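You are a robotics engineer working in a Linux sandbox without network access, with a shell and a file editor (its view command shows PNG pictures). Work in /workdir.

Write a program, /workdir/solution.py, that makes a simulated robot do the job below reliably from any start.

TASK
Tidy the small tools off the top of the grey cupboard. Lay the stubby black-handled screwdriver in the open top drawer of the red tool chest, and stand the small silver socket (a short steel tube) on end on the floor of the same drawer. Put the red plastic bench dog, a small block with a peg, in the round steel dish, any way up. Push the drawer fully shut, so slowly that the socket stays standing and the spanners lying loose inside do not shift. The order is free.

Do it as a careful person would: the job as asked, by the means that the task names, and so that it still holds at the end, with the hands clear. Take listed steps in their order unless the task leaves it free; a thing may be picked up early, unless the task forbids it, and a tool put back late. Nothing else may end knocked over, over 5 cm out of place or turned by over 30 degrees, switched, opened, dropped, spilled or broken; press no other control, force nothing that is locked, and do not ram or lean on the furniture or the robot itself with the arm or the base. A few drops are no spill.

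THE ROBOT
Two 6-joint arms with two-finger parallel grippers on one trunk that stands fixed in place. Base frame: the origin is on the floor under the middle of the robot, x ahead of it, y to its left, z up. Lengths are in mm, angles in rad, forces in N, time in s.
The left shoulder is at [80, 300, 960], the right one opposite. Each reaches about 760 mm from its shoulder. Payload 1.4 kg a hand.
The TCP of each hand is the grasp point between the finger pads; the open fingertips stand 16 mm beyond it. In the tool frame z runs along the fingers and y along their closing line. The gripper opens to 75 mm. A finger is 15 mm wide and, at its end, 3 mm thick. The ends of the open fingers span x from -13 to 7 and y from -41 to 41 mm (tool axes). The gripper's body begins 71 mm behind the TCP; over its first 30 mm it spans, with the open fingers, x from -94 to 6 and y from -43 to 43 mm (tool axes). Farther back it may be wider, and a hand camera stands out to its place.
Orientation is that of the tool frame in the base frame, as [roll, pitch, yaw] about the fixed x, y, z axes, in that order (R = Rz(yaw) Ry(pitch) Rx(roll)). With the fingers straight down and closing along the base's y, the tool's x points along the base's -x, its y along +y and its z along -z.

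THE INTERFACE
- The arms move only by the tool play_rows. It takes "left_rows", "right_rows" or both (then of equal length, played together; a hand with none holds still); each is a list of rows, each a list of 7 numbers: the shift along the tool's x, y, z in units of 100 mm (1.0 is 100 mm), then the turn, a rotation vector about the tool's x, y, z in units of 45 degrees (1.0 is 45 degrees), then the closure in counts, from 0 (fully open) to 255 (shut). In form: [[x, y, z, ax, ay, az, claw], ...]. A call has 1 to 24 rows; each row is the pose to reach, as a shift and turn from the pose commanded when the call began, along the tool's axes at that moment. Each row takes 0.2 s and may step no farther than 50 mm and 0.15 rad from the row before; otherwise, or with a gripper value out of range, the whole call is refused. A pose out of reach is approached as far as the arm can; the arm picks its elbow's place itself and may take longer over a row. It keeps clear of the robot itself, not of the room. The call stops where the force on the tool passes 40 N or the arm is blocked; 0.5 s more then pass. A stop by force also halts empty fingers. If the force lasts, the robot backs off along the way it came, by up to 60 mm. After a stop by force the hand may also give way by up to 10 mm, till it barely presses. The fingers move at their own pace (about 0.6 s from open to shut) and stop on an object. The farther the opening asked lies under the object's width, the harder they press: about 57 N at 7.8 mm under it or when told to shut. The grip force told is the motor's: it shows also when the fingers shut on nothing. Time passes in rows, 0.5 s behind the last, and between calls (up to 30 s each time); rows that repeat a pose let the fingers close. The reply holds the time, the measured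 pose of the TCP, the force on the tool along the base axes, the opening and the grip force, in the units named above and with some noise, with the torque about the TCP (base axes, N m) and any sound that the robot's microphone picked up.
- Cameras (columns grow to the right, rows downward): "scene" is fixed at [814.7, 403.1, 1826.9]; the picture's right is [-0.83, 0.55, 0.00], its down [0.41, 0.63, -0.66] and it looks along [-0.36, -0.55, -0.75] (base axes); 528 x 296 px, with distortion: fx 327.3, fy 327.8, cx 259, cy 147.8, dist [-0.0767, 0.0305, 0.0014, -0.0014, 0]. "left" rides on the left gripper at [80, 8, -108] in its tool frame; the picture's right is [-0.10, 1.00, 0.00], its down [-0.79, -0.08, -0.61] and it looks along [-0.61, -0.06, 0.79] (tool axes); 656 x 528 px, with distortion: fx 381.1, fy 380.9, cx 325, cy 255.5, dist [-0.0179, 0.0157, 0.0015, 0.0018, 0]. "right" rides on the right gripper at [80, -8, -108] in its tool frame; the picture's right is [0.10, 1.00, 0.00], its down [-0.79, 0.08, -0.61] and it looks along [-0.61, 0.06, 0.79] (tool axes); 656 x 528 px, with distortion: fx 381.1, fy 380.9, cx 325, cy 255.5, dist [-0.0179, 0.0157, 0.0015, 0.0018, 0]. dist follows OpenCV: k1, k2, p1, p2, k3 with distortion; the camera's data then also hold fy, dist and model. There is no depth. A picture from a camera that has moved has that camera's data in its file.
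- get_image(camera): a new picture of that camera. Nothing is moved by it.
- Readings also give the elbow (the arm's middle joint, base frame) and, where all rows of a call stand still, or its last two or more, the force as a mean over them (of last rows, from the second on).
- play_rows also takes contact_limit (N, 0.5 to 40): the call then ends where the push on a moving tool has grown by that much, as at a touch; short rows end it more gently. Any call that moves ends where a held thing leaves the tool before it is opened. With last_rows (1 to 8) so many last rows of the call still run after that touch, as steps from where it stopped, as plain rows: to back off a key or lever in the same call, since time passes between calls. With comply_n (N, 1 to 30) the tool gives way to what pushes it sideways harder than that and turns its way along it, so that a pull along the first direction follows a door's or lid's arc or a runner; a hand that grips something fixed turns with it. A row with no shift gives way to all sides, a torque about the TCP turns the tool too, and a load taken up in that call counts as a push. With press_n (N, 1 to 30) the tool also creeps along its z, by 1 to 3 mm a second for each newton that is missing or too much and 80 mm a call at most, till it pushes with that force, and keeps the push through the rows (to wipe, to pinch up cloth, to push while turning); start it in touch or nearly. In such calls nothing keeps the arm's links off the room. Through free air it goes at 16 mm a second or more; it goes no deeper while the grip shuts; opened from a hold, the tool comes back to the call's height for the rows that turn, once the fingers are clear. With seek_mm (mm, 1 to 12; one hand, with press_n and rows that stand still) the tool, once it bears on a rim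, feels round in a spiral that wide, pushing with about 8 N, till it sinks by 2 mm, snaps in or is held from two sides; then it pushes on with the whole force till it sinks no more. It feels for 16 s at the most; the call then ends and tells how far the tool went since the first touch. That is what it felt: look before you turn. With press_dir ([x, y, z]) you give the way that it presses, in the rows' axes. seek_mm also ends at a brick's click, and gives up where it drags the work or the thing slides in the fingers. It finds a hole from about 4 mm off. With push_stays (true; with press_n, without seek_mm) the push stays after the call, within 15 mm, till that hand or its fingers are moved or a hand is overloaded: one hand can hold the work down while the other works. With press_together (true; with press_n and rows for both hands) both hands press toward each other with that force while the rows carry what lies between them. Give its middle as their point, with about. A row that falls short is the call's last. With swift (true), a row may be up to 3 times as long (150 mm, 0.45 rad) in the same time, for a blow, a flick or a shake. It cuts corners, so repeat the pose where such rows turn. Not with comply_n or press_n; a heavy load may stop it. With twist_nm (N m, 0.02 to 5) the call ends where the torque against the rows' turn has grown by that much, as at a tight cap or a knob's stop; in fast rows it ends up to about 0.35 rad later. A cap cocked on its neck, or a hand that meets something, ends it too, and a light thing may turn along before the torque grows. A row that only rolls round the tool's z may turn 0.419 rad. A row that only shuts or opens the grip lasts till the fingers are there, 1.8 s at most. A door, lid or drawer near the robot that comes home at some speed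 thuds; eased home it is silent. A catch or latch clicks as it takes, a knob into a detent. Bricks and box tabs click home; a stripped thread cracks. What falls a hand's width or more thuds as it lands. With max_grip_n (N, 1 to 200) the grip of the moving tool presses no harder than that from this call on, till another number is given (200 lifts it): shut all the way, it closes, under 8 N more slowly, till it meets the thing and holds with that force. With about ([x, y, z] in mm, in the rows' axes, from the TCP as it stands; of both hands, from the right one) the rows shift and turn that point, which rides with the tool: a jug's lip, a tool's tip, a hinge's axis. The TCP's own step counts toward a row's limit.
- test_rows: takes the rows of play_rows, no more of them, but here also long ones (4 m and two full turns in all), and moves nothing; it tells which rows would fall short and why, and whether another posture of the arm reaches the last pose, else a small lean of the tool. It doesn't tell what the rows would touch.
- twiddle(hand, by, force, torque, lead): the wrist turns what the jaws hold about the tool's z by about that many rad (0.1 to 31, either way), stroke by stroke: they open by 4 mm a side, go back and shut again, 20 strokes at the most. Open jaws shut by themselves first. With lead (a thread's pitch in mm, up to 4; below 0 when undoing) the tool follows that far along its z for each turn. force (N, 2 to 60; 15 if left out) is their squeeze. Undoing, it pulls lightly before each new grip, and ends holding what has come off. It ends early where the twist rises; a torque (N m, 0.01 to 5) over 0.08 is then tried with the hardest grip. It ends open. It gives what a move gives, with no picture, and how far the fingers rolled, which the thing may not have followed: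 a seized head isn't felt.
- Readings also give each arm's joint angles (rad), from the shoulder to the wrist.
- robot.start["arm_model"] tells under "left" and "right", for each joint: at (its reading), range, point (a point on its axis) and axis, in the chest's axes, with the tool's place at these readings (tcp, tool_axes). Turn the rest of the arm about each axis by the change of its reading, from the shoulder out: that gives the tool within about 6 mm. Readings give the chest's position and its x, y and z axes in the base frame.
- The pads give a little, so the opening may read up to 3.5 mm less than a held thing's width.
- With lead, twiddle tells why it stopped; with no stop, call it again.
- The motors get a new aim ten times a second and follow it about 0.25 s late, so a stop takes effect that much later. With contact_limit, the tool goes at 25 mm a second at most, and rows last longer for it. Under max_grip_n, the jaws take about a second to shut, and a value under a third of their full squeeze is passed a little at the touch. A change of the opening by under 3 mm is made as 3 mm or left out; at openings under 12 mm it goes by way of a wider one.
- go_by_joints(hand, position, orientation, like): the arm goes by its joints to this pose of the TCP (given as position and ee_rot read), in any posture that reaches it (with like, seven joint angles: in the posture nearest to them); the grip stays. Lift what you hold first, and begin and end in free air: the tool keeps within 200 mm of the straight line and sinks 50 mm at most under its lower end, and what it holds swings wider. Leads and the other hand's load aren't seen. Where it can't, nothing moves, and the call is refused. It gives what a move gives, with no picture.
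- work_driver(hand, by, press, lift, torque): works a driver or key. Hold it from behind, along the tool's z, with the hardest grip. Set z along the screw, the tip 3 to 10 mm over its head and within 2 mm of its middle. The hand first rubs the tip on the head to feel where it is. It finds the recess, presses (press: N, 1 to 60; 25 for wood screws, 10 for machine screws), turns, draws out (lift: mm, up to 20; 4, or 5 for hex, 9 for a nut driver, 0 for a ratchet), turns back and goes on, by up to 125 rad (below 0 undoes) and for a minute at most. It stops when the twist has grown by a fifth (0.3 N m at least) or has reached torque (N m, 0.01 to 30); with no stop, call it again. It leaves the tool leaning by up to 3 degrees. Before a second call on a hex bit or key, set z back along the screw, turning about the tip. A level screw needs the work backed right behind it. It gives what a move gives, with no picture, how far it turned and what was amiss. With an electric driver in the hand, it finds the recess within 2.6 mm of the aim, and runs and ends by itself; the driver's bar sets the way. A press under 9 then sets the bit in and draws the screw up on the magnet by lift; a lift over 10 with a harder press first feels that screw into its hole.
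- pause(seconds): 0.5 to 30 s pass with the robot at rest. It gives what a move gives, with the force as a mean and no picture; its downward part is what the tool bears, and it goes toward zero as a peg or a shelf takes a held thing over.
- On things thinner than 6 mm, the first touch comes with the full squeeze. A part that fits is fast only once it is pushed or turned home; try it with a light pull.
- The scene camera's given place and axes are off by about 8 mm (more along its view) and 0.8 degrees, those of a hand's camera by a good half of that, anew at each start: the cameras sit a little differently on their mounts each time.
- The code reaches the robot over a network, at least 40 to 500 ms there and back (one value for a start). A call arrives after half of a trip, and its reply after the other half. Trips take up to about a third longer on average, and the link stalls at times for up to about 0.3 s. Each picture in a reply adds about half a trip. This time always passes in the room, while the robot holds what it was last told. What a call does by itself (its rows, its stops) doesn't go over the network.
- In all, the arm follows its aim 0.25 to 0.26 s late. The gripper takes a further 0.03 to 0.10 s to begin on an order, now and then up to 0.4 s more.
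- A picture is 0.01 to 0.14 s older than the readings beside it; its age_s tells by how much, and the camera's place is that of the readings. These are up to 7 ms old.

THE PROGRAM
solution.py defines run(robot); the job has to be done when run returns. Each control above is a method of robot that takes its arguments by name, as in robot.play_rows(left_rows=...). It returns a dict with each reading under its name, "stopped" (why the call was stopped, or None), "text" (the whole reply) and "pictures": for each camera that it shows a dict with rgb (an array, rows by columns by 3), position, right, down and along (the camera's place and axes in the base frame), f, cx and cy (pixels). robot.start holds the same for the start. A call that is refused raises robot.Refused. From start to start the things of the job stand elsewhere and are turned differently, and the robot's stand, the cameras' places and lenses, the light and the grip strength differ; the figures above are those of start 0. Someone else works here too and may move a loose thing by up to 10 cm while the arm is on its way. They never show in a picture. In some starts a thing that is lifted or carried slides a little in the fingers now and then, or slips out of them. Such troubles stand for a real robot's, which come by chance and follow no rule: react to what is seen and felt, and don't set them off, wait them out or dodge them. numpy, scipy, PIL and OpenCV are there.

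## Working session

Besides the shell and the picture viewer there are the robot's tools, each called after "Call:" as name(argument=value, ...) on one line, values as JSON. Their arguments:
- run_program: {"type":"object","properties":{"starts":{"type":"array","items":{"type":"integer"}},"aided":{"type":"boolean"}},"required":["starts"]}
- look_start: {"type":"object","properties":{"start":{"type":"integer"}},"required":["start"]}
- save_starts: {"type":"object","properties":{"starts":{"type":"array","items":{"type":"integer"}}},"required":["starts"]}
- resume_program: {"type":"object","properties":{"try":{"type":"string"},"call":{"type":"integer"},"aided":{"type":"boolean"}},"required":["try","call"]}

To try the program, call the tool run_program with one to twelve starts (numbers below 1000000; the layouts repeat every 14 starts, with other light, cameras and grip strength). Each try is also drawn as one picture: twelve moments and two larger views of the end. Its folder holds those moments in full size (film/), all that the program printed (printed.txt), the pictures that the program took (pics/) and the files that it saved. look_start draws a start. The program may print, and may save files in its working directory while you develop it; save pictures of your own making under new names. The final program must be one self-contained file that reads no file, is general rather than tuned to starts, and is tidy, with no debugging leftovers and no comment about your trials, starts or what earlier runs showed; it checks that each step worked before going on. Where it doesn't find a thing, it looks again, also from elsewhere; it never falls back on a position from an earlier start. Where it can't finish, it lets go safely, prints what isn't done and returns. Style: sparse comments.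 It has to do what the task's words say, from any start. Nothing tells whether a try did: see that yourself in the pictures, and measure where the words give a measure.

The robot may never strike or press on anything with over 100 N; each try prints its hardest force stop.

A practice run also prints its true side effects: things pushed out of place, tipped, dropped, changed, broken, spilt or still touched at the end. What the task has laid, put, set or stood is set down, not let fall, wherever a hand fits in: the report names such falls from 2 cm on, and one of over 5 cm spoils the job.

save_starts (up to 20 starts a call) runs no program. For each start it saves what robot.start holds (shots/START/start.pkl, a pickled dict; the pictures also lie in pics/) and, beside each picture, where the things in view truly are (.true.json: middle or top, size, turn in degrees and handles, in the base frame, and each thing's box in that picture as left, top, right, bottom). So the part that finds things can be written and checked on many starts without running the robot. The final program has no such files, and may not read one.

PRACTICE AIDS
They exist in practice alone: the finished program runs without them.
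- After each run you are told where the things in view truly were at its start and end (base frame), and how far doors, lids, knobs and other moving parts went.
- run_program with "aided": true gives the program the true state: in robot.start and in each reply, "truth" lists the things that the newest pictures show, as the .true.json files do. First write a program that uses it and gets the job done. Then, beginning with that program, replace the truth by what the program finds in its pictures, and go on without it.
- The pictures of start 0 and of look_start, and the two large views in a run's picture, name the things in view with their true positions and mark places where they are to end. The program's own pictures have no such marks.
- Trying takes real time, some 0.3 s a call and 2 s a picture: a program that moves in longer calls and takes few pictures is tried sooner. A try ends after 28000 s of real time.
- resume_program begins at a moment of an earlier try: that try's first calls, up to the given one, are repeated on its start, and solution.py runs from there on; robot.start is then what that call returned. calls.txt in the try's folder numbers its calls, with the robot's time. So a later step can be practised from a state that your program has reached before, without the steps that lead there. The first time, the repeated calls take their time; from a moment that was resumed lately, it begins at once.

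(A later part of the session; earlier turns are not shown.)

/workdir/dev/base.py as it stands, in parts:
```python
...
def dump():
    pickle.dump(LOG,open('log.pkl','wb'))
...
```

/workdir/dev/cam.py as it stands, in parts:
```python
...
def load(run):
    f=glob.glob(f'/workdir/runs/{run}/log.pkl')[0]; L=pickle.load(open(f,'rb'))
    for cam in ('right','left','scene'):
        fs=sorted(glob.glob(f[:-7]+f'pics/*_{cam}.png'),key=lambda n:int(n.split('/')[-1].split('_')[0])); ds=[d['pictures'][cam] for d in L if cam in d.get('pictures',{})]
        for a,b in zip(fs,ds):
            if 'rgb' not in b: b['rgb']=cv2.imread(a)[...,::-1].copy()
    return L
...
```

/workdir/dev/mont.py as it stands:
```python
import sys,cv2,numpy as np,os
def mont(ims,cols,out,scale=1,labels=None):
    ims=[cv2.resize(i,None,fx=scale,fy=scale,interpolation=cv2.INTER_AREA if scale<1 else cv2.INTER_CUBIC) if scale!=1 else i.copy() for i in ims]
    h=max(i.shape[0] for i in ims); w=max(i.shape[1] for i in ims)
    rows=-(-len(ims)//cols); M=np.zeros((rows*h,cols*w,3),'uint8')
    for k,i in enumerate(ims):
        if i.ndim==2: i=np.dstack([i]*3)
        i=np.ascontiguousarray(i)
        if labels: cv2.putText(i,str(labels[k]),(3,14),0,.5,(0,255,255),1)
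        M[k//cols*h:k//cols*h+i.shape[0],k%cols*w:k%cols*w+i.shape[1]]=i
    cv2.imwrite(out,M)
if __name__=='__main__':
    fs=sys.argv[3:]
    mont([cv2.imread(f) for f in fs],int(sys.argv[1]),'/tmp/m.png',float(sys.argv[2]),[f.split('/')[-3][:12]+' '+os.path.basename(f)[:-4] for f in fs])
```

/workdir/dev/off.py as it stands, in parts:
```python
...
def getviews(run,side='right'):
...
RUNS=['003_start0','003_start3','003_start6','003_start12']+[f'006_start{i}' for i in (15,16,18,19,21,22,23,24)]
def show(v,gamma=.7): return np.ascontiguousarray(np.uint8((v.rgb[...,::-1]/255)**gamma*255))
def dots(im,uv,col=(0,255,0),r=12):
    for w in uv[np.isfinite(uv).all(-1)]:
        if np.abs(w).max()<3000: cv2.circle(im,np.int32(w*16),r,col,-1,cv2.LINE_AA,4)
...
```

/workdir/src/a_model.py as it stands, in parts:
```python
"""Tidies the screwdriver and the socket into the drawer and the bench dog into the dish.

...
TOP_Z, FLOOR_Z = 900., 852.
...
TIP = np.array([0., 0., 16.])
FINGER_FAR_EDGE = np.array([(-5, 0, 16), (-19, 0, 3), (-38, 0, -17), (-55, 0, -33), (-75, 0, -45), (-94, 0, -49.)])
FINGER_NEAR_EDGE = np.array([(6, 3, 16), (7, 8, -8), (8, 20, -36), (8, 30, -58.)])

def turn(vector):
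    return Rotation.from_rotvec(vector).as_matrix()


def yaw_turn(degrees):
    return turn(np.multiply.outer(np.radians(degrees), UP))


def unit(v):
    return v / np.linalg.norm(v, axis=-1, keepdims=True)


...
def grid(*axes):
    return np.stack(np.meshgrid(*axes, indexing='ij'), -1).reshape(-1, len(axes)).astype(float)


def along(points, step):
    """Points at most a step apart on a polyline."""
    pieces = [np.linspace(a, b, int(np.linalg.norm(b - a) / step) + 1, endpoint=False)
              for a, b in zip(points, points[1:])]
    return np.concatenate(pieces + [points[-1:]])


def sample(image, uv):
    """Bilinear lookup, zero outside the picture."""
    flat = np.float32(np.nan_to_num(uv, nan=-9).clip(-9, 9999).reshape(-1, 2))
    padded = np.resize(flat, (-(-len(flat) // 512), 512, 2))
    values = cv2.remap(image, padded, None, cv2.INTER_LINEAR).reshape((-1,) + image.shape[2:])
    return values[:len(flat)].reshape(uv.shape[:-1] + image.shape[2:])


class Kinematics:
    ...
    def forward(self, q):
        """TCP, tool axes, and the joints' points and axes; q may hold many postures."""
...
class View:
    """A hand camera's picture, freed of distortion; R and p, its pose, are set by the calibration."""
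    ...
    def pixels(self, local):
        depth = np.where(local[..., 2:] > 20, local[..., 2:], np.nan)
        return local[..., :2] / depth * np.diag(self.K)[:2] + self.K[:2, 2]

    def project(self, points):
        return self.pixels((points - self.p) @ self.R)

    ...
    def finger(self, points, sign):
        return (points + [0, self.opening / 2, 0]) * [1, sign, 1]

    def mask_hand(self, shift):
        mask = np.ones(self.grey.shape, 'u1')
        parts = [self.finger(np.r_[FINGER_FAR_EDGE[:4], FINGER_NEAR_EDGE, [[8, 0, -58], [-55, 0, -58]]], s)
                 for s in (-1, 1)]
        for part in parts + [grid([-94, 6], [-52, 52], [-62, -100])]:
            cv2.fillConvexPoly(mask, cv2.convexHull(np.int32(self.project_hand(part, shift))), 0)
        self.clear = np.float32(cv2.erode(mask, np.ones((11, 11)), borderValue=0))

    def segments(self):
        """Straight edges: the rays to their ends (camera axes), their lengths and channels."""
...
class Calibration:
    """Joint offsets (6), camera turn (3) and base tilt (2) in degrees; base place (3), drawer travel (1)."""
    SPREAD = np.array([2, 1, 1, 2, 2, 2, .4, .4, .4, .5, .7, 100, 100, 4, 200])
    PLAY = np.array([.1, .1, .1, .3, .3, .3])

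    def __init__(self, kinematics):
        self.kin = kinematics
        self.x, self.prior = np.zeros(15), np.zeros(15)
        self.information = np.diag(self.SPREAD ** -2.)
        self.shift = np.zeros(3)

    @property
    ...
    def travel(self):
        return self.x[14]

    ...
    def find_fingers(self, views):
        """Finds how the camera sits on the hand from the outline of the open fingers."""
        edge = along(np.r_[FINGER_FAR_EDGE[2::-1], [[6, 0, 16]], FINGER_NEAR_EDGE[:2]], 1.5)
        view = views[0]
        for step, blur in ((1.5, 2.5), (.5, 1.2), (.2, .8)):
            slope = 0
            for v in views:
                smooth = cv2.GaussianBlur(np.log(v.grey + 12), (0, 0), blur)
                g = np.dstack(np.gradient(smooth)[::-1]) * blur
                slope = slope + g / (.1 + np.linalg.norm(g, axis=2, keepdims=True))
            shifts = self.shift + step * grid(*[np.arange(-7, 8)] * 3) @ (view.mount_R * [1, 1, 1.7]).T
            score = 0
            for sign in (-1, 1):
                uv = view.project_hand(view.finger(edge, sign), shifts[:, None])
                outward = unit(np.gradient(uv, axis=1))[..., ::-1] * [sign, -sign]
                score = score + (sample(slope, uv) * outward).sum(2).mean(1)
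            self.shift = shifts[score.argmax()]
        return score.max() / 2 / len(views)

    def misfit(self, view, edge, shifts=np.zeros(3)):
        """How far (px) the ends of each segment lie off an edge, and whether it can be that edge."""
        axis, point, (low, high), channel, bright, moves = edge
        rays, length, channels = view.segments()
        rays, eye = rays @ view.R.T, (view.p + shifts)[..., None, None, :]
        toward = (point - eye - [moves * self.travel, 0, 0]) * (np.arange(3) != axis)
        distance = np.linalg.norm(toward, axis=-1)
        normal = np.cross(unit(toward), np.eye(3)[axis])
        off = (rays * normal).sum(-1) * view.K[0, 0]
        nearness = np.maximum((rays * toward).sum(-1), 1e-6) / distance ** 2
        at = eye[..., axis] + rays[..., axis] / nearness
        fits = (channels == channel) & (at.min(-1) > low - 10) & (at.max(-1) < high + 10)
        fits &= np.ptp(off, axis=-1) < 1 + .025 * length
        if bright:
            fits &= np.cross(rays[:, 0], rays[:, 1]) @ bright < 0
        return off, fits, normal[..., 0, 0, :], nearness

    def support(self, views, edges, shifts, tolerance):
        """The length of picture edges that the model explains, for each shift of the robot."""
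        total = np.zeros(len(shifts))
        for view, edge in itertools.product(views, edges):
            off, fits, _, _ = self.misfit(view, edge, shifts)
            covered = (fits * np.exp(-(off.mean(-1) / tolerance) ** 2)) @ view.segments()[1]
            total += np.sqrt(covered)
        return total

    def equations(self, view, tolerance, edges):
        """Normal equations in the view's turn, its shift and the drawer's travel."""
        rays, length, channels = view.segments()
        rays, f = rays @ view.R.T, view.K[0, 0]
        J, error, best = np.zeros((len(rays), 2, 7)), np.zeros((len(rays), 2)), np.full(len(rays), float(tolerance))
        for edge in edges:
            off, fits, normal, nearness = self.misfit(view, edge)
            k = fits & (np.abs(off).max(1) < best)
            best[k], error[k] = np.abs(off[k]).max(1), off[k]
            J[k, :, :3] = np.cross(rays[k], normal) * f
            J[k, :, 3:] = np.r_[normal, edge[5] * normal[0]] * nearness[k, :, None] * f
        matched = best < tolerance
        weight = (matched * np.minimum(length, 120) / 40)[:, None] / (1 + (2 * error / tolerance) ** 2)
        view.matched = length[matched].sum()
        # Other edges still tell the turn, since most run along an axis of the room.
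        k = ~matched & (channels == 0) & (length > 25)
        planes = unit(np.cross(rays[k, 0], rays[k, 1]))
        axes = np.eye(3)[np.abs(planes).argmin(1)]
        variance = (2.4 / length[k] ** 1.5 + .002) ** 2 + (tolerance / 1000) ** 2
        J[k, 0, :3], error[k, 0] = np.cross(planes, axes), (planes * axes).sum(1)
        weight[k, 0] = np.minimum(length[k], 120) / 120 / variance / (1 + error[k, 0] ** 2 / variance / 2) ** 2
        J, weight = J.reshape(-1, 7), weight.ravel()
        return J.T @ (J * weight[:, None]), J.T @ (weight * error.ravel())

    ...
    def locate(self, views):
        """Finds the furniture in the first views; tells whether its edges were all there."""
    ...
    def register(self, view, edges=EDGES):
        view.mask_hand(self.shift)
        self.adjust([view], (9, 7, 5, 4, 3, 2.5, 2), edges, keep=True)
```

View /tmp/m.png

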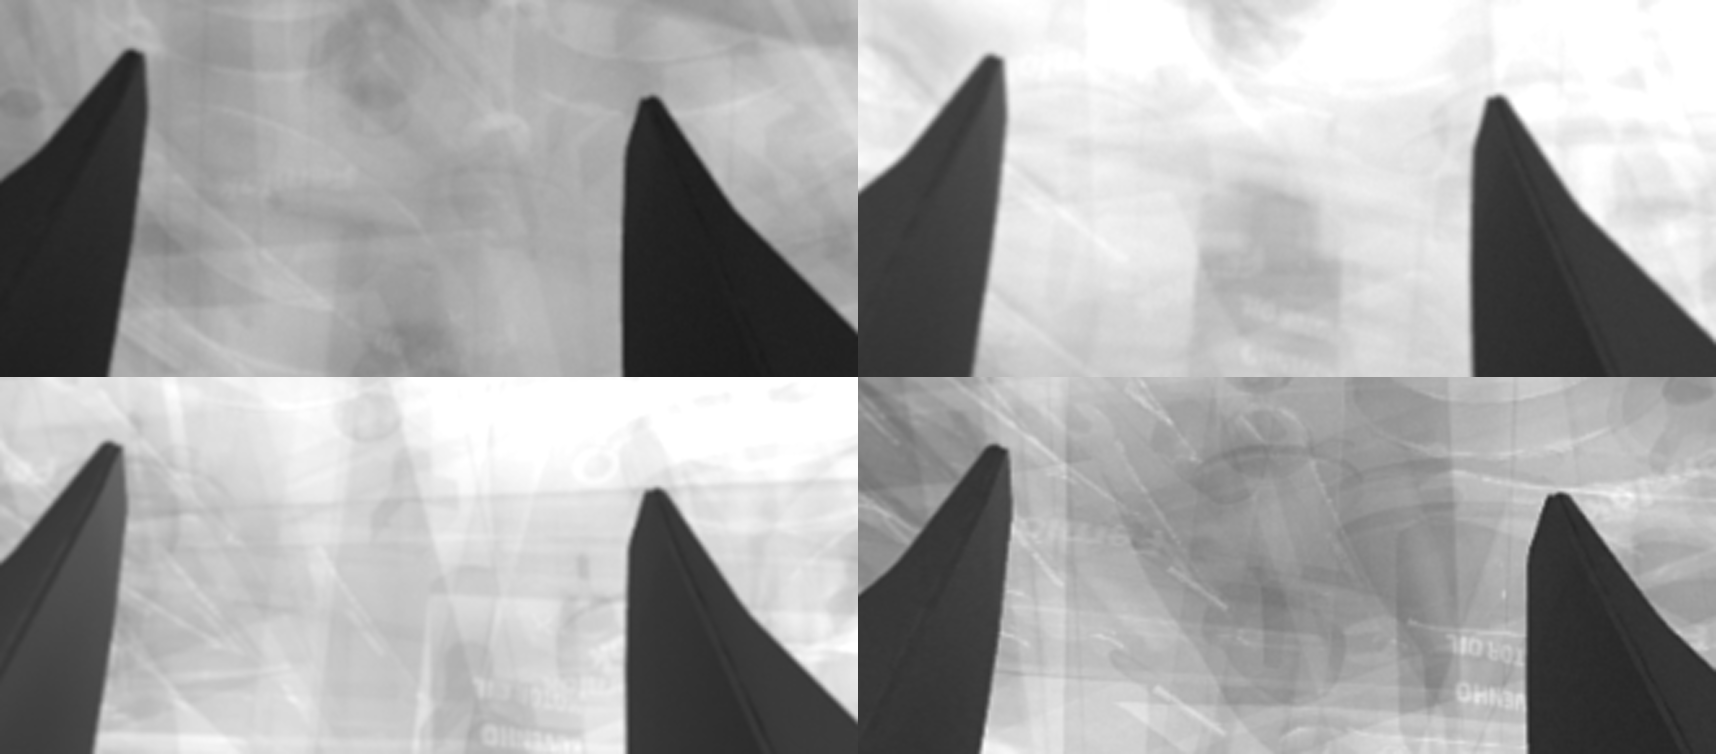

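```bash
cd /workdir/dev; cat > t3.py <<'E'
from off import *
from scipy.optimize import least_squares
S=pickle.load(open('/tmp/S.pkl','rb')); E=[]
for K,R,p,sl,g in S:
    g4=cv2.resize(g,None,fx=4,fy=4,interpolation=cv2.INTER_CUBIC); es=[]
    for x0,x1 in ((150,280),(380,510)):
        c=g4[185*4:330*4,x0*4:x1*4]; lo,hi=np.percentile(c,10),np.percentile(c[:200],60)
        cs=max(cv2.findContours(np.uint8(c<(lo*.55+hi*.45)),0,1)[0],key=cv2.contourArea)[:,0].astype(float)
        e=(cs+[x0*4-1.5,185*4-1.5])/4; top=e[:,1].min()
        es.append(e[(e[:,1]<top+75)&(e[:,0]>x0+2)&(e[:,0]<x1-2)][::4])
    E.append(es)
C0=np.array([(-45,0,-24),(-19,0,3),(-5,0,16),(6,0,16),(6,3,16),(7,7,-8),(8,20,-36.)])
free=np.zeros(C0.shape); free[:3,[0,2]]=4; free[2,2]=.3; free[3,0]=2; free[4]=[2,1,.3]; free[5:]=[1,4,6]; free+=.01
def res(x):
    C=x[:21].reshape(-1,3); sh=x[21:].reshape(-1,3); out=[((C-C0)/free).ravel(),(sh/[3,3,6]).ravel()]
    for (K,R,p,sl,g),es,s in zip(S,E,sh):
        for sign,e in zip((-1,1),es):
            l=(((C+[0,37.5,0])*[1,sign,1])-[80,-7.5,-108.8])@R-s; uv=l[:,:2]/l[:,2:]*np.diag(K)[:2]+K[:2,2]
            a,b=uv[:-1],uv[1:]; t=(((e[:,None]-a)*(b-a)).sum(2)/((b-a)**2).sum(1)); t[:,1:]=t[:,1:].clip(0); t[:,:-1]=t[:,:-1].clip(None,1)
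            out.append(np.linalg.norm(e[:,None]-a-t[...,None]*(b-a),axis=2).min(1)*.7)
    return np.concatenate(out)
x0=np.r_[C0.ravel(),np.zeros(3*len(S))]
for k,((K,R,p,sl,g),es) in enumerate(zip(S,E)):
    tips=np.array([e[e[:,1].argmin()] for e in es]); d=79*381/np.linalg.norm(tips[0]-tips[1]); m=np.r_[(tips.mean(0)-K[:2,2])/381,1]*d
    x0[21+3*k:24+3*k]=(np.array([6,0,16])-p)@R-m
r=least_squares(res,x0,loss='soft_l1')
print(r.x[:21].reshape(-1,3)); sh=r.x[21:].reshape(-1,3); print(sh,sh.mean(0),sh.std(0),np.abs(r.fun[60:]).mean()/.7)
E
python3 t3.py
```

```text
[[-44.81   0.   -24.2 ]
 [-18.56   0.     0.44]
 [ -4.44   0.    16.  ]
 [  5.93  -0.    16.  ]
 [  6.76   2.22  15.85]
 [  6.91   7.01 -11.23]
 [  7.09  17.93 -37.95]]
[[ 1.57 -1.41 -4.11]
 [-3.09 -1.67  2.04]
 [-4.37 -0.78 -2.87]
 [ 2.21 -1.33 -8.13]
 [-3.54  1.73  3.96]
 [-3.59  0.21  0.98]
 [ 3.03 -4.26  2.83]
 [-4.47 -0.61 -1.72]
 [ 0.6  -5.22  4.53]
 [-2.67 -5.52  7.64]
 [-3.05  2.27  8.13]
 [-4.4  -0.91 12.82]] [-1.81 -1.46  2.17] [2.69 2.36 5.6 ] 0.31611814932381666
```

```bash
cd /workdir/src; python3 - <<'E'
s=open('a_model.py').read()
old=s[s.index("FINGER_FAR_EDGE = "):s.index("def turn(")]
s=s.replace(old,"""FINGER = np.array([(-94, 0, -49), (-75, 0, -45), (-45, 0, -24.2), (-18.6, 0, .4), (-4.4, 0, 16), (5.9, 0, 16),
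                   (6.8, 2.2, 15.9), (6.9, 7, -11.2), (7.1, 18, -38), (7, 24, -58)])


""")
s=s.replace("""        parts = [self.finger(np.r_[FINGER_FAR_EDGE[:4], FINGER_NEAR_EDGE, [[8, 0, -58], [-55, 0, -58]]], s)
                 for s in (-1, 1)]
        for part in parts + [grid([-94, 6], [-52, 52], [-62, -100])]:""","""        parts = [self.finger(np.r_[part, [[7, 0, -58], [-55, 0, -58]]], sign)
                 for part in (FINGER[2:8], FINGER[7:]) for sign in (-1, 1)]
        for part in parts + [grid([-94, 8], [-48, 48], [-58, -100])]:""")
s=s.replace("edge = along(np.r_[FINGER_FAR_EDGE[2::-1], [[6, 0, 16]], FINGER_NEAR_EDGE[:2]], 1.5)","edge = along(FINGER[2:9], 1.5)")
old=s[s.index("    def misfit("):s.index("        matched = best < tolerance")]
s=s.replace(old,'''    def misfit(self, view, edge, shifts=np.zeros(3)):
        """The segments that run like an edge, how far (px) their ends lie off it, and whether within its extent."""
        axis, point, (low, high), channel, bright, moves = edge
        rays, length, channels = view.segments()
        rays = rays @ view.R.T
        planes = unit(np.cross(rays[:, 0], rays[:, 1]))
        like = (channels == channel) & (np.abs(planes[:, axis]) < .02 + 1 / length)
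        k = np.nonzero(like & (planes @ bright < 0) if bright else like)[0]
        rays, eye = rays[k], (view.p + shifts)[..., None, None, :]
        toward = (point - eye - [moves * self.travel, 0, 0]) * (np.arange(3) != axis)
        normal = np.cross(unit(toward), np.eye(3)[axis])
        nearness = np.maximum((rays * toward).sum(-1) / (toward * toward).sum(-1), 1e-9)
        at = eye[..., axis] + rays[..., axis] / nearness
        inside = (at.min(-1) > low - 10) & (at.max(-1) < high + 10)
        return k, (rays * normal).sum(-1) * view.K[0, 0], inside, normal[..., 0, 0, :], nearness

    def support(self, views, edges, shifts, tolerance):
        """How much of the pictures' edges the model explains, for each shift of the robot."""
        total = np.zeros(len(shifts))
        for view, edge in itertools.product(views, edges):
            k, off, inside, _, _ = self.misfit(view, edge, shifts)
            total += np.sqrt((inside * np.exp(-(off ** 2).mean(-1) / tolerance ** 2)) @ view.segments()[1][k])
        return total

    def equations(self, view, tolerance, edges):
        """Normal equations in the view's turn, its shift and the drawer's travel."""
        rays, length, channels = view.segments()
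        rays, f = rays @ view.R.T, view.K[0, 0]
        J, error, best = np.zeros((len(rays), 2, 7)), np.zeros((len(rays), 2)), np.full(len(rays), float(tolerance))
        for edge in edges:
            k, off, inside, normal, nearness = self.misfit(view, edge)
            better = inside & (np.abs(off).max(1) < best[k])
            k = k[better]
            best[k], error[k] = np.abs(off[better]).max(1), off[better]
            J[k, :, :3] = np.cross(rays[k], normal) * f
            J[k, :, 3:] = np.r_[normal, edge[5] * normal[0]] * nearness[better, :, None] * f
''')
open('a_model.py','w').write(s)
E
cd ../dev; cat > t1.py <<'E'
from off import *
out=[]
for run in RUNS:
    L,T,o,V,cal=getviews(run); t=time.time(); n=7 if run[2]=='6' else 10; ok=cal.locate(V[:n])
    print(run,ok,np.hstack(cal.quality).round(1),'shift',(cal.shift@V[0].mount_R).round(1),'base',(cal.x[11:14]+o).round(1),round(cal.travel,1),cal.x[:11].round(1),round(time.time()-t,1))
    for v in V[n:]: cal.register(v)
    print('     ',(cal.x[11:14]+o).round(1),round(cal.travel,1),cal.x[:11].round(1),[int(v.matched) for v in V[n:]])
    for v in V: v.rgb=np.uint8(v.rgb); v.grey=None; v.clear=np.uint8(v.clear)
    out.append((run,T,o,V,cal))
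pickle.dump([(r,T,o,[v.__dict__ for v in V],{k:v for k,v in cal.__dict__.items() if k!='kin'},cal.kin.__dict__) for r,T,o,V,cal in out],open('/tmp/C.pkl','wb'))
E
cat >> off.py <<'E'
def loadC(f='/tmp/C.pkl'):
    out=[]
    for r,T,o,V,c,k in pickle.load(open(f,'rb')):
        cal=Calibration.__new__(Calibration); cal.__dict__=c; cal.kin=Kinematics.__new__(Kinematics); cal.kin.__dict__=k; W=[]
        for d in V: v=View.__new__(View); v.__dict__=d; W.append(v)
        out.append((r,T,o,W,cal))
    return out
def wake(v):
    w=View.__new__(View); w.__dict__=dict(v.__dict__); w.rgb=v.rgb.astype('f4'); w.grey=w.rgb.mean(2); w.clear=np.float32(v.clear); w.cache=dict(v.cache); return w
E
python3 t1.py
```

```text
003_start0 True [  0.4 149.6 432.7 712.7] shift [ 1.8 -1.8 -2.7] base [9.1 2.1 2.2] 249.4 [ 0.8  0.   0.2  2.   2.1 -0.5  0.2  0.1  0.   0.1 -0.3] 3.8
      [7.4 2.6 4.6] 250.3 [ 0.7  0.2  0.5  1.7  1.9 -0.6  0.4 -0.1 -0.   0.  -0.3] [2212, 1989, 2008, 1736, 1804, 1073, 1167, 1915, 1793, 1863]
003_start3 True [  0.4  97.8 453.9 731.1] shift [-3.2 -2.3  2.4] base [-9.8  1.6  4.8] 251.3 [ 0.3  0.2 -0.  -2.3  0.5  0.   0.1 -0.  -0.1  0.1 -0.3] 3.9
      [-10.4   2.6   3.9] 251.7 [-0.   0.5 -0.6 -2.   0.3 -0.2  0.1 -0.1 -0.1 -0.1 -0.2] [1713, 2919, 2922, 2926, 1236, 1098, 1009, 864, 670, 129]
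003_start6 True [  0.4 183.1 435.5 807.8] shift [-4.5 -1.6 -1.9] base [-4.8  0.1  2.9] 249.7 [ 0.7 -0.3  0.4 -1.7  1.3  1.5 -0.4  0.1  0.1 -0.3 -0.5] 4.1
      [-5.9  0.1  4.4] 249.6 [ 0.9  0.1  0.3 -1.6  1.8  1.7 -0.5 -0.   0.2 -0.2 -0.5] [2193, 2057, 1366, 783, 1611, 1284, 908, 272, 323]
003_start12 True [  0.4  79.5 514.  583.8] shift [ 2.3 -1.8 -6.6] base [ 9.6  3.6 -1.1] 249.4 [ 0.3 -0.5  1.   1.5  0.9 -2.7 -0.8 -0.   0.1  0.1 -1. ] 3.5
      [ 8.5  3.2 -0.3] 249.6 [ 0.4 -0.3  0.7  1.7  0.8 -2.7 -0.7 -0.4  0.1  0.2 -0.9] [1188, 1247, 1216, 638, 1362, 1018, 917, 428, 382, 409]
006_start15 True [  0.3 191.4 229.1 598.7] shift [-2.8 -0.   8. ] base [-0.1 -0.9  1.2] 249.0 [ 0.3 -0.2 -0.2  0.3 -0.6 -0.2  0.2 -0.  -0.   0.1 -0.7] 2.7
      [-0.7 -0.6  0.4] 249.4 [-0.3  0.2 -0.7  0.6 -1.3 -0.5  0.4 -0.1 -0.1 -0.2 -0.6] [1932, 1538, 1714, 2066, 1817, 727, 581]
006_start16 True [  0.3 192.  245.2 652. ] shift [-3.7 -0.7  3.1] base [ 9.1 -0.7  4. ] 250.0 [-0.6  0.4  0.7  1.5 -1.4  1.7  0.3 -0.1  0.  -0.3 -0.7] 2.9
      [ 8.  -1.5  4.2] 250.3 [-0.6  0.6  0.4  1.7 -1.5  1.8  0.4 -0.4  0.  -0.3 -0.6] [2175, 1946, 1816, 1261, 978, 416, 393]
006_start18 True [  0.3 161.5 361.2 631.8] shift [ 2.8 -5.6  4.9] base [ 6.9 -1.7  2.6] 248.9 [-1.2  0.4  0.1  0.8 -3.   0.7 -0.4 -0.3  0.1  0.  -0.9] 3.0
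      [ 5.7 -2.6  3.7] 248.7 [-1.   0.3  0.3  0.6 -3.2  0.8 -0.4 -0.4  0.2 -0.1 -0.6] [3275, 2037, 1655, 1880, 1278, 938, 608]
006_start19 True [  0.3 170.8 354.5 699.4] shift [-4.7 -1.1 -0.5] base [5.4 2.2 1.8] 251.2 [-0.4  0.2  0.2  1.1 -0.2  0.4 -0.   0.1  0.  -0.3 -0.6] 2.7
      [4.6 1.2 3.8] 251.3 [-0.3  0.2  0.8  0.7 -0.2  0.6  0.  -0.1 -0.  -0.3 -0.5] [2871, 2666, 2207, 496, 305, 1134, 1140]
006_start21 True [  0.4 165.8 338.6 679.2] shift [ 0.7 -6.1  6.3] base [7.5 2.  3.2] 249.5 [-0.7  0.7  0.1  1.9 -1.8 -2.  -0.1 -0.3 -0.1 -0.2 -0.8] 2.7
      [7.1 1.9 7.8] 249.5 [-0.8  0.8  1.2  1.1 -1.9 -1.9  0.1 -0.6 -0.1 -0.3 -0.9] [1732, 1336, 1291, 3482, 1708, 425, 398]
006_start22 True [  0.4 168.1 358.3 645.4] shift [-3.  -5.8  8.7] base [-9.7  3.   3.1] 251.4 [-0.7  0.4 -0.2 -2.2 -1.   0.6 -0.1 -0.   0.  -0.1 -0.4] 2.9
      [-9.3  2.8  2.7] 251.3 [-0.4  0.2 -0.1 -2.3 -0.6  0.8 -0.4  0.   0.1 -0.1 -0.4] [2988, 2932, 1744, 1664, 1371, 265, 282]
006_start23 True [  0.3 173.7 284.6 710.6] shift [-2.7  1.3  9. ] base [ 9.5  0.4 -0.3] 249.5 [ 0.   0.1  0.2  1.7  0.9  5.2  0.2 -0.2  0.2 -0.  -0.7] 2.4
      [ 8.2 -1.   0.9] 249.8 [ 0.3  0.1  0.3  1.5  0.8  5.4  0.3 -0.2  0.2 -0.1 -0.6] [2570, 920, 764, 1409, 1064, 189, 342]
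006_start24 True [  0.4 201.4 306.5 642. ] shift [-4.2 -1.4 13.6] base [-7.3  3.3  3.4] 251.3 [-0.2  0.7 -0.3 -1.6  0.6  1.4  0.  -0.1  0.1 -0.  -0.7] 2.8
      [-8.4  2.2  5.9] 250.8 [ 0.2  0.7  0.2 -1.9  0.8  1.6 -0.  -0.3  0.3  0.  -0.5] [2591, 424, 293, 1556, 968, 179, 394]
```

```bash
cd /workdir/dev; cat > t4.py <<'E'
from off import *
C=loadC(); data=[]
for run,T,o,V,cal in C:
    rows=[]; qprev=None
    for v in V:
        h,b=cal.equations(v,2.,EDGES); h=h[:6,:6]; b=b[:6]
        p,R,P,A=cal.kin.forward(v.q); cp=p+R@(v.mount_p+cal.shift); cR=R@v.mount_R
        y=np.r_[Rotation.from_matrix(v.R@cR.T).as_rotvec(),v.p+o-cp]
        rot=lambda ax,pt:np.radians(np.c_[ax,np.cross(ax,cp-pt)]).T
        tr=lambda ax:np.c_[0*ax,ax].T
        Jq=rot(A,P); masses=[((P[1]+P[2])/2,1.,2),((P[2]+P[3])/2,1.,3),(P[4],.5,4),(p-R@[44,0,90],.8,6)]
        tau=np.array([sum(m*np.cross(c-P[j],[0,0,-1])@A[j] for c,m,n in masses if n>j) for j in range(6)])/500
        sg=np.zeros(6) if qprev is None else np.clip((v.q-qprev)/.05,-1,1); qprev=v.q
        F={'q':Jq,'toolrot':rot(R.T,p[None]),'tooltr':tr(R.T),'baserot':rot(np.eye(3),P[:1]),'basetr':tr(np.eye(3)),'worldrot':rot(np.eye(3),p[None]),'grav':Jq*tau,'back':Jq*sg,'gain':Jq*(v.q-[0,.6,1.4,.6,1.57,0]),
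           'link':tr(unit(P[2:5]-P[1:4])),'qrot':rot(A,p[None])}
        rows.append((h,h@y-b,F,Jq,rot(R.T,p[None]),tr(R.T)))
    data.append(rows)
names=[(k,i) for k,m in data[0][0][2].items() for i in range(m.shape[1])]; n=len(names)
var=np.array([25. if k in('tooltr','basetr','link') else 1. for k,i in names]); mu=np.zeros(n); ve=np.r_[[.05]*6,[.02]*3,[.3]*3]
for it in range(300):
    M=[];Sg=[];E=[]
    for rows in data:
        H=np.diag(1/var); g=mu/var; keep=[]
        for h,b,F,Jq,r,t in rows:
            B=np.hstack(list(F.values())); A=np.c_[Jq,r,t]; inv=np.linalg.inv(A.T@h@A+np.diag(1/ve)); G=inv@A.T
            H=H+B.T@(h-h@A@G@h)@B; g=g+B.T@(b-h@A@G@b); keep.append((G,h,b,B,inv))
        S=np.linalg.inv(H); m=S@g; M.append(m); Sg.append(np.diag(S))
        for G,h,b,B,inv in keep: K=G@h@B; E.append((G@b-K@m)**2+np.diag(inv+K@S@K.T))
    M=np.array(M); mu=M.mean(0)*np.array([k in('grav','back','basetr','tooltr','baserot') for k,i in names]); var=((M-mu)**2+Sg).mean(0); ve=np.mean(E,0)
for k in data[0][0][2]:
    idx=[j for j,(a,i) in enumerate(names) if a==k]; print(k,'mean',mu[idx],'sd',var[idx]**.5)
print(ve**.5)
E
OMP_NUM_THREADS=1 python3 t4.py
```

```text
q mean [-0.  0.  0. -0.  0.  0.] sd [0.3  0.13 0.04 1.73 1.11 2.1 ]
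toolrot mean [ 0. -0.  0.] sd [0.34 0.21 0.53]
tooltr mean [-0.91  0.06  1.52] sd [0.78 0.92 1.17]
baserot mean [-0.13 -0.72  0.01] sd [0.19 0.13 0.3 ]
basetr mean [0.94 0.95 5.54] sd [7.07 1.89 0.14]
worldrot mean [-0. -0.  0.] sd [0.09 0.01 0.15]
grav mean [0.   0.2  0.46 0.84 3.13 0.03] sd [1.   0.01 0.03 0.8  0.99 1.  ]
back mean [-0.13 -0.01 -0.01  0.02 -0.   -0.04] sd [0.02 0.01 0.02 0.03 0.04 0.  ]
gain mean [-0. -0. -0.  0. -0.  0.] sd [0.15 0.31 0.25 0.45 2.39 0.01]
link mean [-0. -0. -0.] sd [1.22 0.29 0.19]
qrot mean [ 0. -0. -0. -0. -0.  0.] sd [0.15 0.28 0.28 0.28 0.77 0.54]
[0.09 0.08 0.03 0.12 0.07 0.02 0.08 0.07 0.02 0.41 0.2  0.2 ]
```

```bash
cd /workdir/dev; sed -e "s/masses=\[.*\]$/masses=[(p-R@[44,0,90],1,6)]/" -e "s/^        rows.append((h,h@y-b,F/        F={k:F[k] for k in sys.argv[1].split()}\n        rows.append((h,h@y-b,F/" -e "s/'tooltr','baserot')/'tooltr','baserot','q')/" -e "s/range(300)/range(150)/" t4.py > t5.py; for m in "q toolrot baserot basetr" "q toolrot baserot basetr grav" "q toolrot basetr grav" "q toolrot baserot basetr grav gain"; do echo == $m; OMP_NUM_THREADS=1 python3 t5.py "$m"; done
```

```text
== q toolrot baserot basetr
q mean [-0.01  0.32  0.54 -0.11 -0.23  0.45] sd [0.35 0.27 0.36 1.64 1.37 1.99]
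toolrot mean [-0. -0.  0.] sd [0.37 0.3  0.91]
baserot mean [-0.16 -0.63 -0.01] sd [0.12 0.17 0.35]
basetr mean [0.91 0.54 4.35] sd [7.2  1.72 1.92]
[0.16 0.11 0.03 0.13 0.08 0.05 0.12 0.09 0.05 0.35 0.33 0.4 ]
== q toolrot baserot basetr grav
q mean [ 0.    0.02  1.06 -0.27 -0.19  0.57] sd [0.35 0.34 0.36 1.61 1.35 1.97]
toolrot mean [-0. -0.  0.] sd [0.37 0.25 0.82]
baserot mean [-0.13 -0.67  0.  ] sd [0.11 0.16 0.35]
basetr mean [1.04 0.4  4.64] sd [7.13 1.74 1.84]
grav mean [ 0.    0.29 -0.53 -0.03  5.49  0.02] sd [1.   0.25 0.12 1.32 1.09 1.  ]
[0.16 0.1  0.03 0.12 0.08 0.05 0.1  0.09 0.05 0.39 0.31 0.32]
== q toolrot basetr grav
q mean [-0.11 -0.23  0.37 -0.25 -0.32  0.76] sd [0.56 0.28 0.35 1.57 1.49 2.04]
toolrot mean [ 0. -0. -0.] sd [0.43 0.16 0.95]
basetr mean [-0.29  0.79  4.83] sd [6.85 1.66 1.43]
grav mean [0.   0.03 0.29 0.11 6.63 0.  ] sd [1.   0.22 0.13 1.08 1.05 1.  ]
[0.1  0.12 0.05 0.12 0.23 0.06 0.27 0.1  0.08 0.38 0.19 0.37]
== q toolrot baserot basetr grav gain
q mean [-0.01  0.09  0.92 -0.71 -0.15  0.48] sd [0.37 0.23 0.09 1.77 1.34 2.04]
toolrot mean [-0. -0.  0.] sd [0.35 0.15 1.21]
baserot mean [-0.13 -0.71 -0.01] sd [0.12 0.16 0.37]
basetr mean [0.51 0.58 5.26] sd [6.99 1.74 1.93]
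grav mean [0.   0.22 0.05 0.34 2.36 0.02] sd [1.   0.04 0.07 0.75 1.   1.  ]
gain mean [-0. -0. -0.  0. -0. -0.] sd [0.27 0.22 0.2  0.43 4.53 0.09]
[0.12 0.09 0.03 0.12 0.07 0.03 0.1  0.09 0.04 0.43 0.32 0.34]
```

```bash
cd /workdir/src; sed -i 's/SPREAD = np.array(\[2, 1, 1, 2, 2, 2, .4, .4, .4, .5, .7, 100, 100, 4, 200\])/SPREAD = np.array([2, .6, .6, 2, 2, 2, .5, .5, .5, .4, .7, 100, 100, 5, 200])/; s/PLAY = np.array(\[.1, .1, .1, .3, .3, .3\])/PLAY = np.array([.16, .12, .06, .2, .25, .15])/' a_model.py
cat > b_find.py <<'E'


def lathe(profile, count=24):
    """Points on rings about z; the profile lists (z, radius)."""
    angles = np.linspace(0, 2 * np.pi, count, endpoint=False)
    return np.array([(r * np.cos(a), r * np.sin(a), z) for z, r in profile for a in angles])


class Kind:
    """A thing's convex parts, the groups of them whose outlines show, and the ways it can rest."""

    def __init__(self, name, parts, groups, rests, tint=None):
        self.name, self.parts, self.groups, self.tint = name, parts, groups, tint
        self.points = np.concatenate(parts)
        self.rests = [(turn(np.radians(tilt)), symmetry) for tilt, symmetry in rests]


# A rest is a tilt from the thing's own axes and the yaw after which it looks the same again.
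SOCKET = Kind('socket', [lathe([(-14, 9), (14, 9)]), lathe([(14, 9)]), lathe([(14, 6.9)])],
              [[0], [1], [2]], [((0, 0, 0), 0), ((0, 90, 0), 360)])
SCREWDRIVER = Kind('screwdriver', [lathe([(-22, 6), (-20, 12), (-16, 16), (-8, 17.3), (8, 16), (16, 14), (21, 12)]),
                                   lathe([(21, 12), (26, 13.3), (29, 13), (31, 9)]), lathe([(31, 3), (69, 3), (73, 1)])],
                   [[0, 1, 2], [0, 1]], [((0, 90, 0), 360)], 'dark')
DOG = Kind('bench dog', [grid([-21.5, 21.5], [-13, 13], [-9.5, 9.5]), lathe([(-31.5, 9.5), (-9.5, 9.5)])],
           [[0, 1]], [((0, 0, 0), 180), ((90, 0, 0), 360), ((0, 90, 0), 360), ((180, 0, 0), 180)], 'orange')
DISH = Kind('dish', [lathe([(-21, 58), (20, 73)], 48), lathe([(20, 73)], 48)], [[0], [1]], [((0, 0, 0), 0)])


class Thing:
    def __init__(self, kind, p, yaw=0., rest=0, score=0.):
        self.kind, self.p, self.yaw, self.rest, self.score = kind, p, yaw, rest, score
        self.R = yaw_turn(yaw) @ kind.rests[rest][0]
        self.height = -(kind.points @ self.R[2]).min()


def tint_image(view, tint):
    if tint not in view.cache:
        if tint == 'orange':
            smooth = cv2.GaussianBlur(view.rgb, (0, 0), .6)
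            level = (smooth[..., 0] - smooth[..., 1:].max(2)) / (smooth[..., 0] + 10)
            view.cache[tint] = (level / .25 - .4).clip(0, 1)
        else:
            smooth = cv2.GaussianBlur(view.grey, (0, 0), 2) + 1
            view.cache[tint] = (4.2 - 5 * smooth / cv2.dilate(smooth, np.ones((121, 121)))).clip(0, 1)
    return view.cache[tint]


def edge_image(view, blur):
    """The edges' direction as a doubled angle, scaled toward one where they stand out of the grain."""
    if blur not in view.cache:
        gy, gx = np.gradient(cv2.GaussianBlur(np.sqrt(view.rgb + 4), (0, 0), blur), axis=(0, 1))
        xx, yy, xy = (gx * gx).sum(2), (gy * gy).sum(2), (gx * gy).sum(2)
        strength = xx + yy + 1e-9
        level = np.sqrt(strength / (6 * np.median(strength) + .01 / blur ** 2))
        scale = level ** 2 / (1 + level) ** 2 / strength * view.clear
        view.cache[blur] = np.float32(np.dstack([(xx - yy) * scale, 2 * xy * scale, view.clear]))
    return view.cache[blur]


def outline(view, thing):
    """Points on the thing's outline, and the doubled angle of its normal there."""
    parts = [view.project(part @ thing.R.T + thing.p) for part in thing.kind.parts]
    every = np.concatenate(parts)
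    low, size = every.min(0), np.ptp(every, axis=0).max()
    if not size < 900 or (low > view.grey.shape[::-1]).any() or (low + size < 0).any():
        return None
    scale, points, tangents = 236 / size, [], []
    for group in thing.kind.groups:
        mask = np.zeros((240, 240), 'u1')
        for i in group:
            cv2.fillConvexPoly(mask, cv2.convexHull(np.int32(((parts[i] - low) * scale + 2) * 16)), 1, shift=4)
        ring = max(cv2.findContours(mask, cv2.RETR_EXTERNAL, cv2.CHAIN_APPROX_NONE)[0], key=len)[:, 0]
        points.append(ring[::8])
        tangents.append((np.roll(ring, -5, 0) - np.roll(ring, 5, 0))[::8])
    angle = 2 * np.arctan2(*np.concatenate(tangents).T[::-1])
    points = (np.concatenate(points) - 2) / scale + low
    depth = (thing.p - view.p) @ view.R[:, 2]
    local = np.c_[(points - view.K[:2, 2]) / np.diag(view.K)[:2], np.ones(len(points))] * depth
    return local, -np.c_[np.cos(angle), np.sin(angle)]


def match(views, thing, shifts, blur):
    """How well the pictures' edges follow the thing's outline, for each shift of it."""
    total, seen = np.zeros(len(shifts)), np.zeros(len(shifts))
    for view in views:
        shape = outline(view, thing)
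        if shape:
            found = sample(edge_image(view, blur), view.pixels(shape[0] + (shifts @ view.R)[:, None]))
            total += (found[..., :2] * shape[1]).sum(2).mean(1)
            seen += found[..., 2].mean(1)
    return total / np.maximum(seen + .2, .8)


def tinted(views, kind, places):
    if not kind.tint:
        return np.ones(places.shape[:-1])
    total, seen = 0, 1e-6
    for view in views:
        uv = view.project(places)
        clear = sample(view.clear, uv)
        total, seen = total + clear * sample(tint_image(view, kind.tint), uv), seen + clear
    return total / seen


def refine(views, thing, ground):
    kind = thing.kind
    for step, swing, blur in ((2, 7, 2), (1.5, 5, 1.2), (1, 3, 1.2), (.6, 2, .8), (.4, 1, .8)):
        shifts = step * grid(range(-2, 3), range(-2, 3), [-.7, 0, .7])
        lifted = (thing.p[2] + shifts[:, 2] - ground - thing.height) ** 2 / 900
        trials = []
        for yaw in thing.yaw + swing * np.array([0, -1, 1] if kind.rests[thing.rest][1] else [0]):
            score = match(views, Thing(kind, thing.p, yaw, thing.rest), shifts, blur) - lifted
            trials.append(Thing(kind, thing.p + shifts[score.argmax()], yaw, thing.rest, score.max()))
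        thing = max(trials, key=lambda t: t.score)
    return thing


def search(views, kind, cells, ground, rests=None, tint=True):
    """The best fit of a thing that rests on the ground within 15 mm of one of the cells."""
    shifts = grid(*[np.arange(-15, 16, 2.5)] * 2, [0])
    trials = []
    for rest in rests or range(len(kind.rests)):
        centres = np.c_[cells, np.full(len(cells), ground + Thing(kind, None, 0, rest).height)]
        for centre, fits in zip(centres, tinted(views, kind, centres[:, None] + shifts)):
            near = shifts[fits > .5] if tint else shifts
            for yaw in np.arange(0, kind.rests[rest][1] or 1, 15.) if len(near) else []:
                score = match(views, Thing(kind, centre, yaw, rest), near, 2)
                trials.append(Thing(kind, centre + near[score.argmax()], yaw, rest, score.max()))
    trials.sort(key=lambda t: -t.score)
    return max((refine(views, t, ground) for t in trials[:8]), key=lambda t: t.score, default=None)


def cells_in(x, y):
    return grid(*[np.linspace(low + 15, high - 15, int((high - low) / 30) + 1) for low, high in (x, y)])
E
cd ../dev; cat >> off.py <<'E'
NAMES={'thirteen millimetre socket':SOCKET,'stubby screwdriver':SCREWDRIVER,'bench dog':DOG,'steel parts dish':DISH}
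def truthing(T,name,o):
    t=T[name]; k=NAMES[name]; p=np.array(t['centre'])-o
    if k is SCREWDRIVER: p=p-25.5*np.array([np.cos(np.radians(t['yaw'])),np.sin(np.radians(t['yaw'])),0]); p[2]=916.5
    if k is DOG: p[2]+=11
    return Thing(k,p,t['yaw'] if k.rests[0][1] else 0)
def draw(im,v,th,col=(0,255,0),r=8):
    s=outline(v,th)
    if s: dots(im,v.pixels(s[0]),col,r)
def crop(v,th,half,things=(),size=200):
    uv=v.project(th.p); dist=np.linalg.norm(th.p-v.p); s=size/2/(half*381/dist)
    A=np.array([[s,0,size/2-s*uv[0]],[0,s,size/2-s*uv[1]]]); im=cv2.warpAffine(show(v),A,(size,size),flags=cv2.INTER_CUBIC)
    for t,col in zip(things,((0,255,0),(255,0,255),(0,255,255))):
        o=outline(v,t)
        if o: dots(im,v.pixels(o[0])@A[:,:2].T+A[:,2],col,12)
    return im
E
python3 t1.py >/dev/null; cat > t6.py <<'E'
from off import *
C=loadC(); cells=cells_in((497,860),(-353,260))
for run,T,o,V,cal in C:
    W=[wake(v) for v in (V[:3] if run[2]=='6' else V[:6])]; s=run
    for name,k in NAMES.items():
        t=time.time(); th=search(W,k,cells,TOP_Z,[0]); tr=truthing(T,name,o)
        s+=f' | {k.name[:4]} {th.score:.2f} {(th.p-tr.p).round(0)} {(th.yaw-tr.yaw+90)%(k.rests[0][1] or 360)-90:.0f} {time.time()-t:.1f}s' if th else ' | none'
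    print(s)
E
python3 t6.py
```

```text
003_start0 | sock 0.58 [ 0.  1. -0.] 0 1.8s | scre 0.58 [-5. -0. -0.] 2 15.9s | benc 0.61 [ 2.  2. -0.] -1 0.5s | dish 0.40 [ 1. -1. -0.] 0 1.4s
003_start3 | sock 0.56 [-2.  2.  1.] 0 1.2s | scre 0.54 [-8. -1.  1.] -7 6.3s | benc 0.65 [ 1.  4. -1.] -3 0.4s | dish 0.20 [  89. -117.   -1.] 0 1.1s
003_start6 | sock 0.63 [-1.  1. -0.] 0 1.2s | scre 0.55 [-1.  1. -1.] 8 9.9s | benc 0.57 [-1.  1. -1.] 0 0.4s | dish 0.43 [-2. -2.  0.] 0 1.2s
003_start12 | sock 0.59 [-3.  0.  1.] 0 1.7s | scre 0.52 [-4.  0.  0.] -7 10.3s | benc 0.58 [-0.  1.  1.] -1 0.6s | dish 0.17 [237. 118.   1.] 0 1.7s
006_start15 | sock 0.52 [0. 2. 0.] 0 1.8s | scre 0.47 [-4.  2.  1.] 0 14.3s | benc 0.54 [ 2.  2. -0.] 0 0.4s | dish 0.31 [-2.  0. -4.] 0 1.5s
006_start16 | sock 0.55 [-1.  1.  1.] 0 1.8s | scre 0.51 [-1.  1. -2.] 8 13.4s | benc 0.60 [-1. -0. -0.] -4 0.5s | dish 0.40 [-1. -4.  1.] 0 1.4s
006_start18 | sock 0.64 [ 0.  0. -0.] 0 1.8s | scre 0.57 [-6.  0.  0.] -1 15.3s | benc 0.68 [ 0. -0.  0.] 1 0.6s | dish 0.47 [-4. -3.  2.] 0 1.4s
006_start19 | sock 0.47 [-2.  2.  1.] 0 1.5s | scre 0.56 [-4. -1. -1.] -5 11.5s | benc 0.61 [-1. -0.  2.] 0 0.3s | dish 0.49 [-4. -5.  1.] 0 1.2s
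006_start21 | sock 0.49 [-1. -0. -0.] 0 1.5s | scre 0.47 [-0.  1. -1.] 6 11.0s | benc 0.59 [-3. -1.  2.] -1 0.4s | dish 0.37 [-4. -1. -4.] 0 1.2s
006_start22 | sock 0.59 [-0.  1. -0.] 0 1.3s | scre 0.52 [-1.  2. -2.] -5 10.2s | benc 0.64 [ 4.  4. -3.] -1 0.3s | dish 0.43 [-5. -4.  2.] 0 1.1s
006_start23 | sock 0.50 [-1. -1. -0.] 0 1.2s | scre 0.57 [-2.  1.  1.] 3 8.1s | benc 0.66 [-0. -1. -0.] 2 0.3s | dish 0.45 [-3. -7.  3.] 0 1.1s
006_start24 | sock 0.63 [-2. -0.  0.] 0 1.3s | scre 0.53 [-6.  1.  1.] 1 11.6s | benc 0.62 [-2. -1.  0.] 0 0.4s | dish 0.43 [-2. -5.  1.] 0 1.5s
```

```bash
cd /workdir/dev; cat > t7.py <<'E'
from off import *
C=loadC()
def close(name,n=1,maxd=330):
    out=[]
    for run,T,o,V,cal in C:
        c=[]
        for v in V:
            tr=truthing(v.T,name,o)
            if v.T[name].get('tilt',0)>10: continue
            uv=v.project(tr.kind.points@tr.R.T+tr.p); f=sample(np.float32(v.clear),uv).mean()
            if f>.85 and np.linalg.norm(tr.p-v.p)<maxd: c.append((np.linalg.norm(tr.p-v.p),v,tr))
        out+=[(wake(v),tr) for d,v,tr in sorted(c,key=lambda t:t[0])[:n]]
    return out
def fit(name,make,x,steps,obs,rounds=4):
    k=NAMES[name]; x=np.array(x,float)
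    def setk(x): k.parts=make(x); k.points=np.concatenate(k.parts)
    setk(x); th=[tr for v,tr in obs]; sh=grid([-.5,0,.5],[-.5,0,.5],[-.5,0,.5])
    def sc(x): setk(x); return np.mean([match([v],t,sh,1.2).max() for (v,_),t in zip(obs,th)])
    for r in range(rounds):
        setk(x); th=[refine([v],t,TOP_Z) for (v,_),t in zip(obs,th)]; best=sc(x)
        for i in range(len(x)):
            for d in (1,-1):
                while 1:
                    y=x.copy(); y[i]+=d*steps[i]*(1 if r<2 else .5); s=sc(y)
                    if s>best+2e-4: best,x=s,y
                    else: break
        print(round(best,3),x)
    setk(x); E=np.array([np.r_[t.p-tr.p,(t.p-tr.p)@yaw_turn(tr.yaw)[:,0],t.yaw-tr.yaw] for t,(v,tr) in zip(th,obs)]); print(name,E.mean(0),E.std(0))
    return [crop(v,t,np.abs(k.points).max()*1.2+8,[t],260) for (v,_),t in zip(obs,th)]
if __name__=='__main__':
    ims=fit('stubby screwdriver',lambda x:[lathe([(x[0],6),(x[1],12),(-16,x[2]),(-8,x[3]),(8,x[4]),(16,x[5]),(x[6],x[7])]),lathe([(x[6],x[7]),(x[8],x[9]),(x[10],x[11]),(x[12],9)]),lathe([(x[12],x[13]),(69,x[13]),(73,1)])],[-22,-20,16,17.3,16,14,21,12,26,13.3,29,13,31,3],[1,1,.6,.6,.6,.6,1,.6,1,.6,1,.6,1,.4],close('stubby screwdriver',2))[::4][:6]
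    ims+=fit('steel parts dish',lambda x:[lathe([(-21,x[0]),(x[1],x[2])],48),lathe([(x[1],x[2])],48)],[58,20,73],[1,1,1],close('steel parts dish',2,560))[::3][:6]
    ims+=fit('bench dog',lambda x:[grid([-x[0],x[0]],[-x[1],x[1]],[-x[2],9.5]),lathe([(-31.5,x[3]),(-x[2],x[3])])],[21.5,13,9.5,9.5],[.6]*4,close('bench dog',2))[::4][:6]
    ims+=fit('thirteen millimetre socket',lambda x:[lathe([(-14,x[0]),(14,x[0])]),lathe([(14,x[1])]),lathe([(x[3],x[2])])],[9,9,6.9,14],[.3]*4,close('thirteen millimetre socket',2))[::4][:6]
    mont(ims,6,'/tmp/m.png')
E
time python3 t7.py
```

```text
0.516 [-21.  -19.   17.2  17.9  16.6  14.6  21.   12.   26.   13.9  28.   13.   30.    2.6]
0.538 [-21.  -19.   17.2  17.9  16.6  14.6  21.   12.   27.   13.9  27.   13.   30.    2.2]
0.542 [-21.  -19.   17.2  17.9  16.9  14.3  21.   12.   27.   13.9  27.   13.   30.    2.4]
0.541 [-21.  -19.   17.2  17.9  16.9  14.3  21.   12.   27.   13.9  27.   13.   30.    2.4]
stubby screwdriver [ 1.28  2.3   0.75  0.43 -0.29] [2.38 0.88 1.77 2.97 6.05]
0.437 [59. 20. 73.]
0.441 [60. 20. 73.]
0.442 [60. 20. 73.]
0.441 [60. 20. 73.]
steel parts dish [-2.41 -3.    0.43 -2.41  0.  ] [1.8  2.16 2.68 1.8  0.  ]
0.634 [21.5 12.4  8.9  9.5]
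0.639 [21.5 12.4  8.9  9.5]
0.64 [21.5 12.4  8.9  9.5]
0.642 [21.5 12.7  8.3  9.2]
bench dog [4.43 4.23 0.41 1.96 0.2 ] [3.45 1.85 1.46 5.11 1.21]
0.515 [ 9.   8.1  8.1 14.3]
0.521 [ 9.   8.1  8.1 14.3]
0.52 [ 9.   8.1  8.1 14.3]
0.521 [ 9.   8.1  8.1 14.3]
thirteen millimetre socket [0.05 1.97 0.09 0.05 0.  ] [1.4  1.56 1.42 1.4  0.  ]
real	0m17.343s
user	0m16.648s
sys	0m0.626s
```

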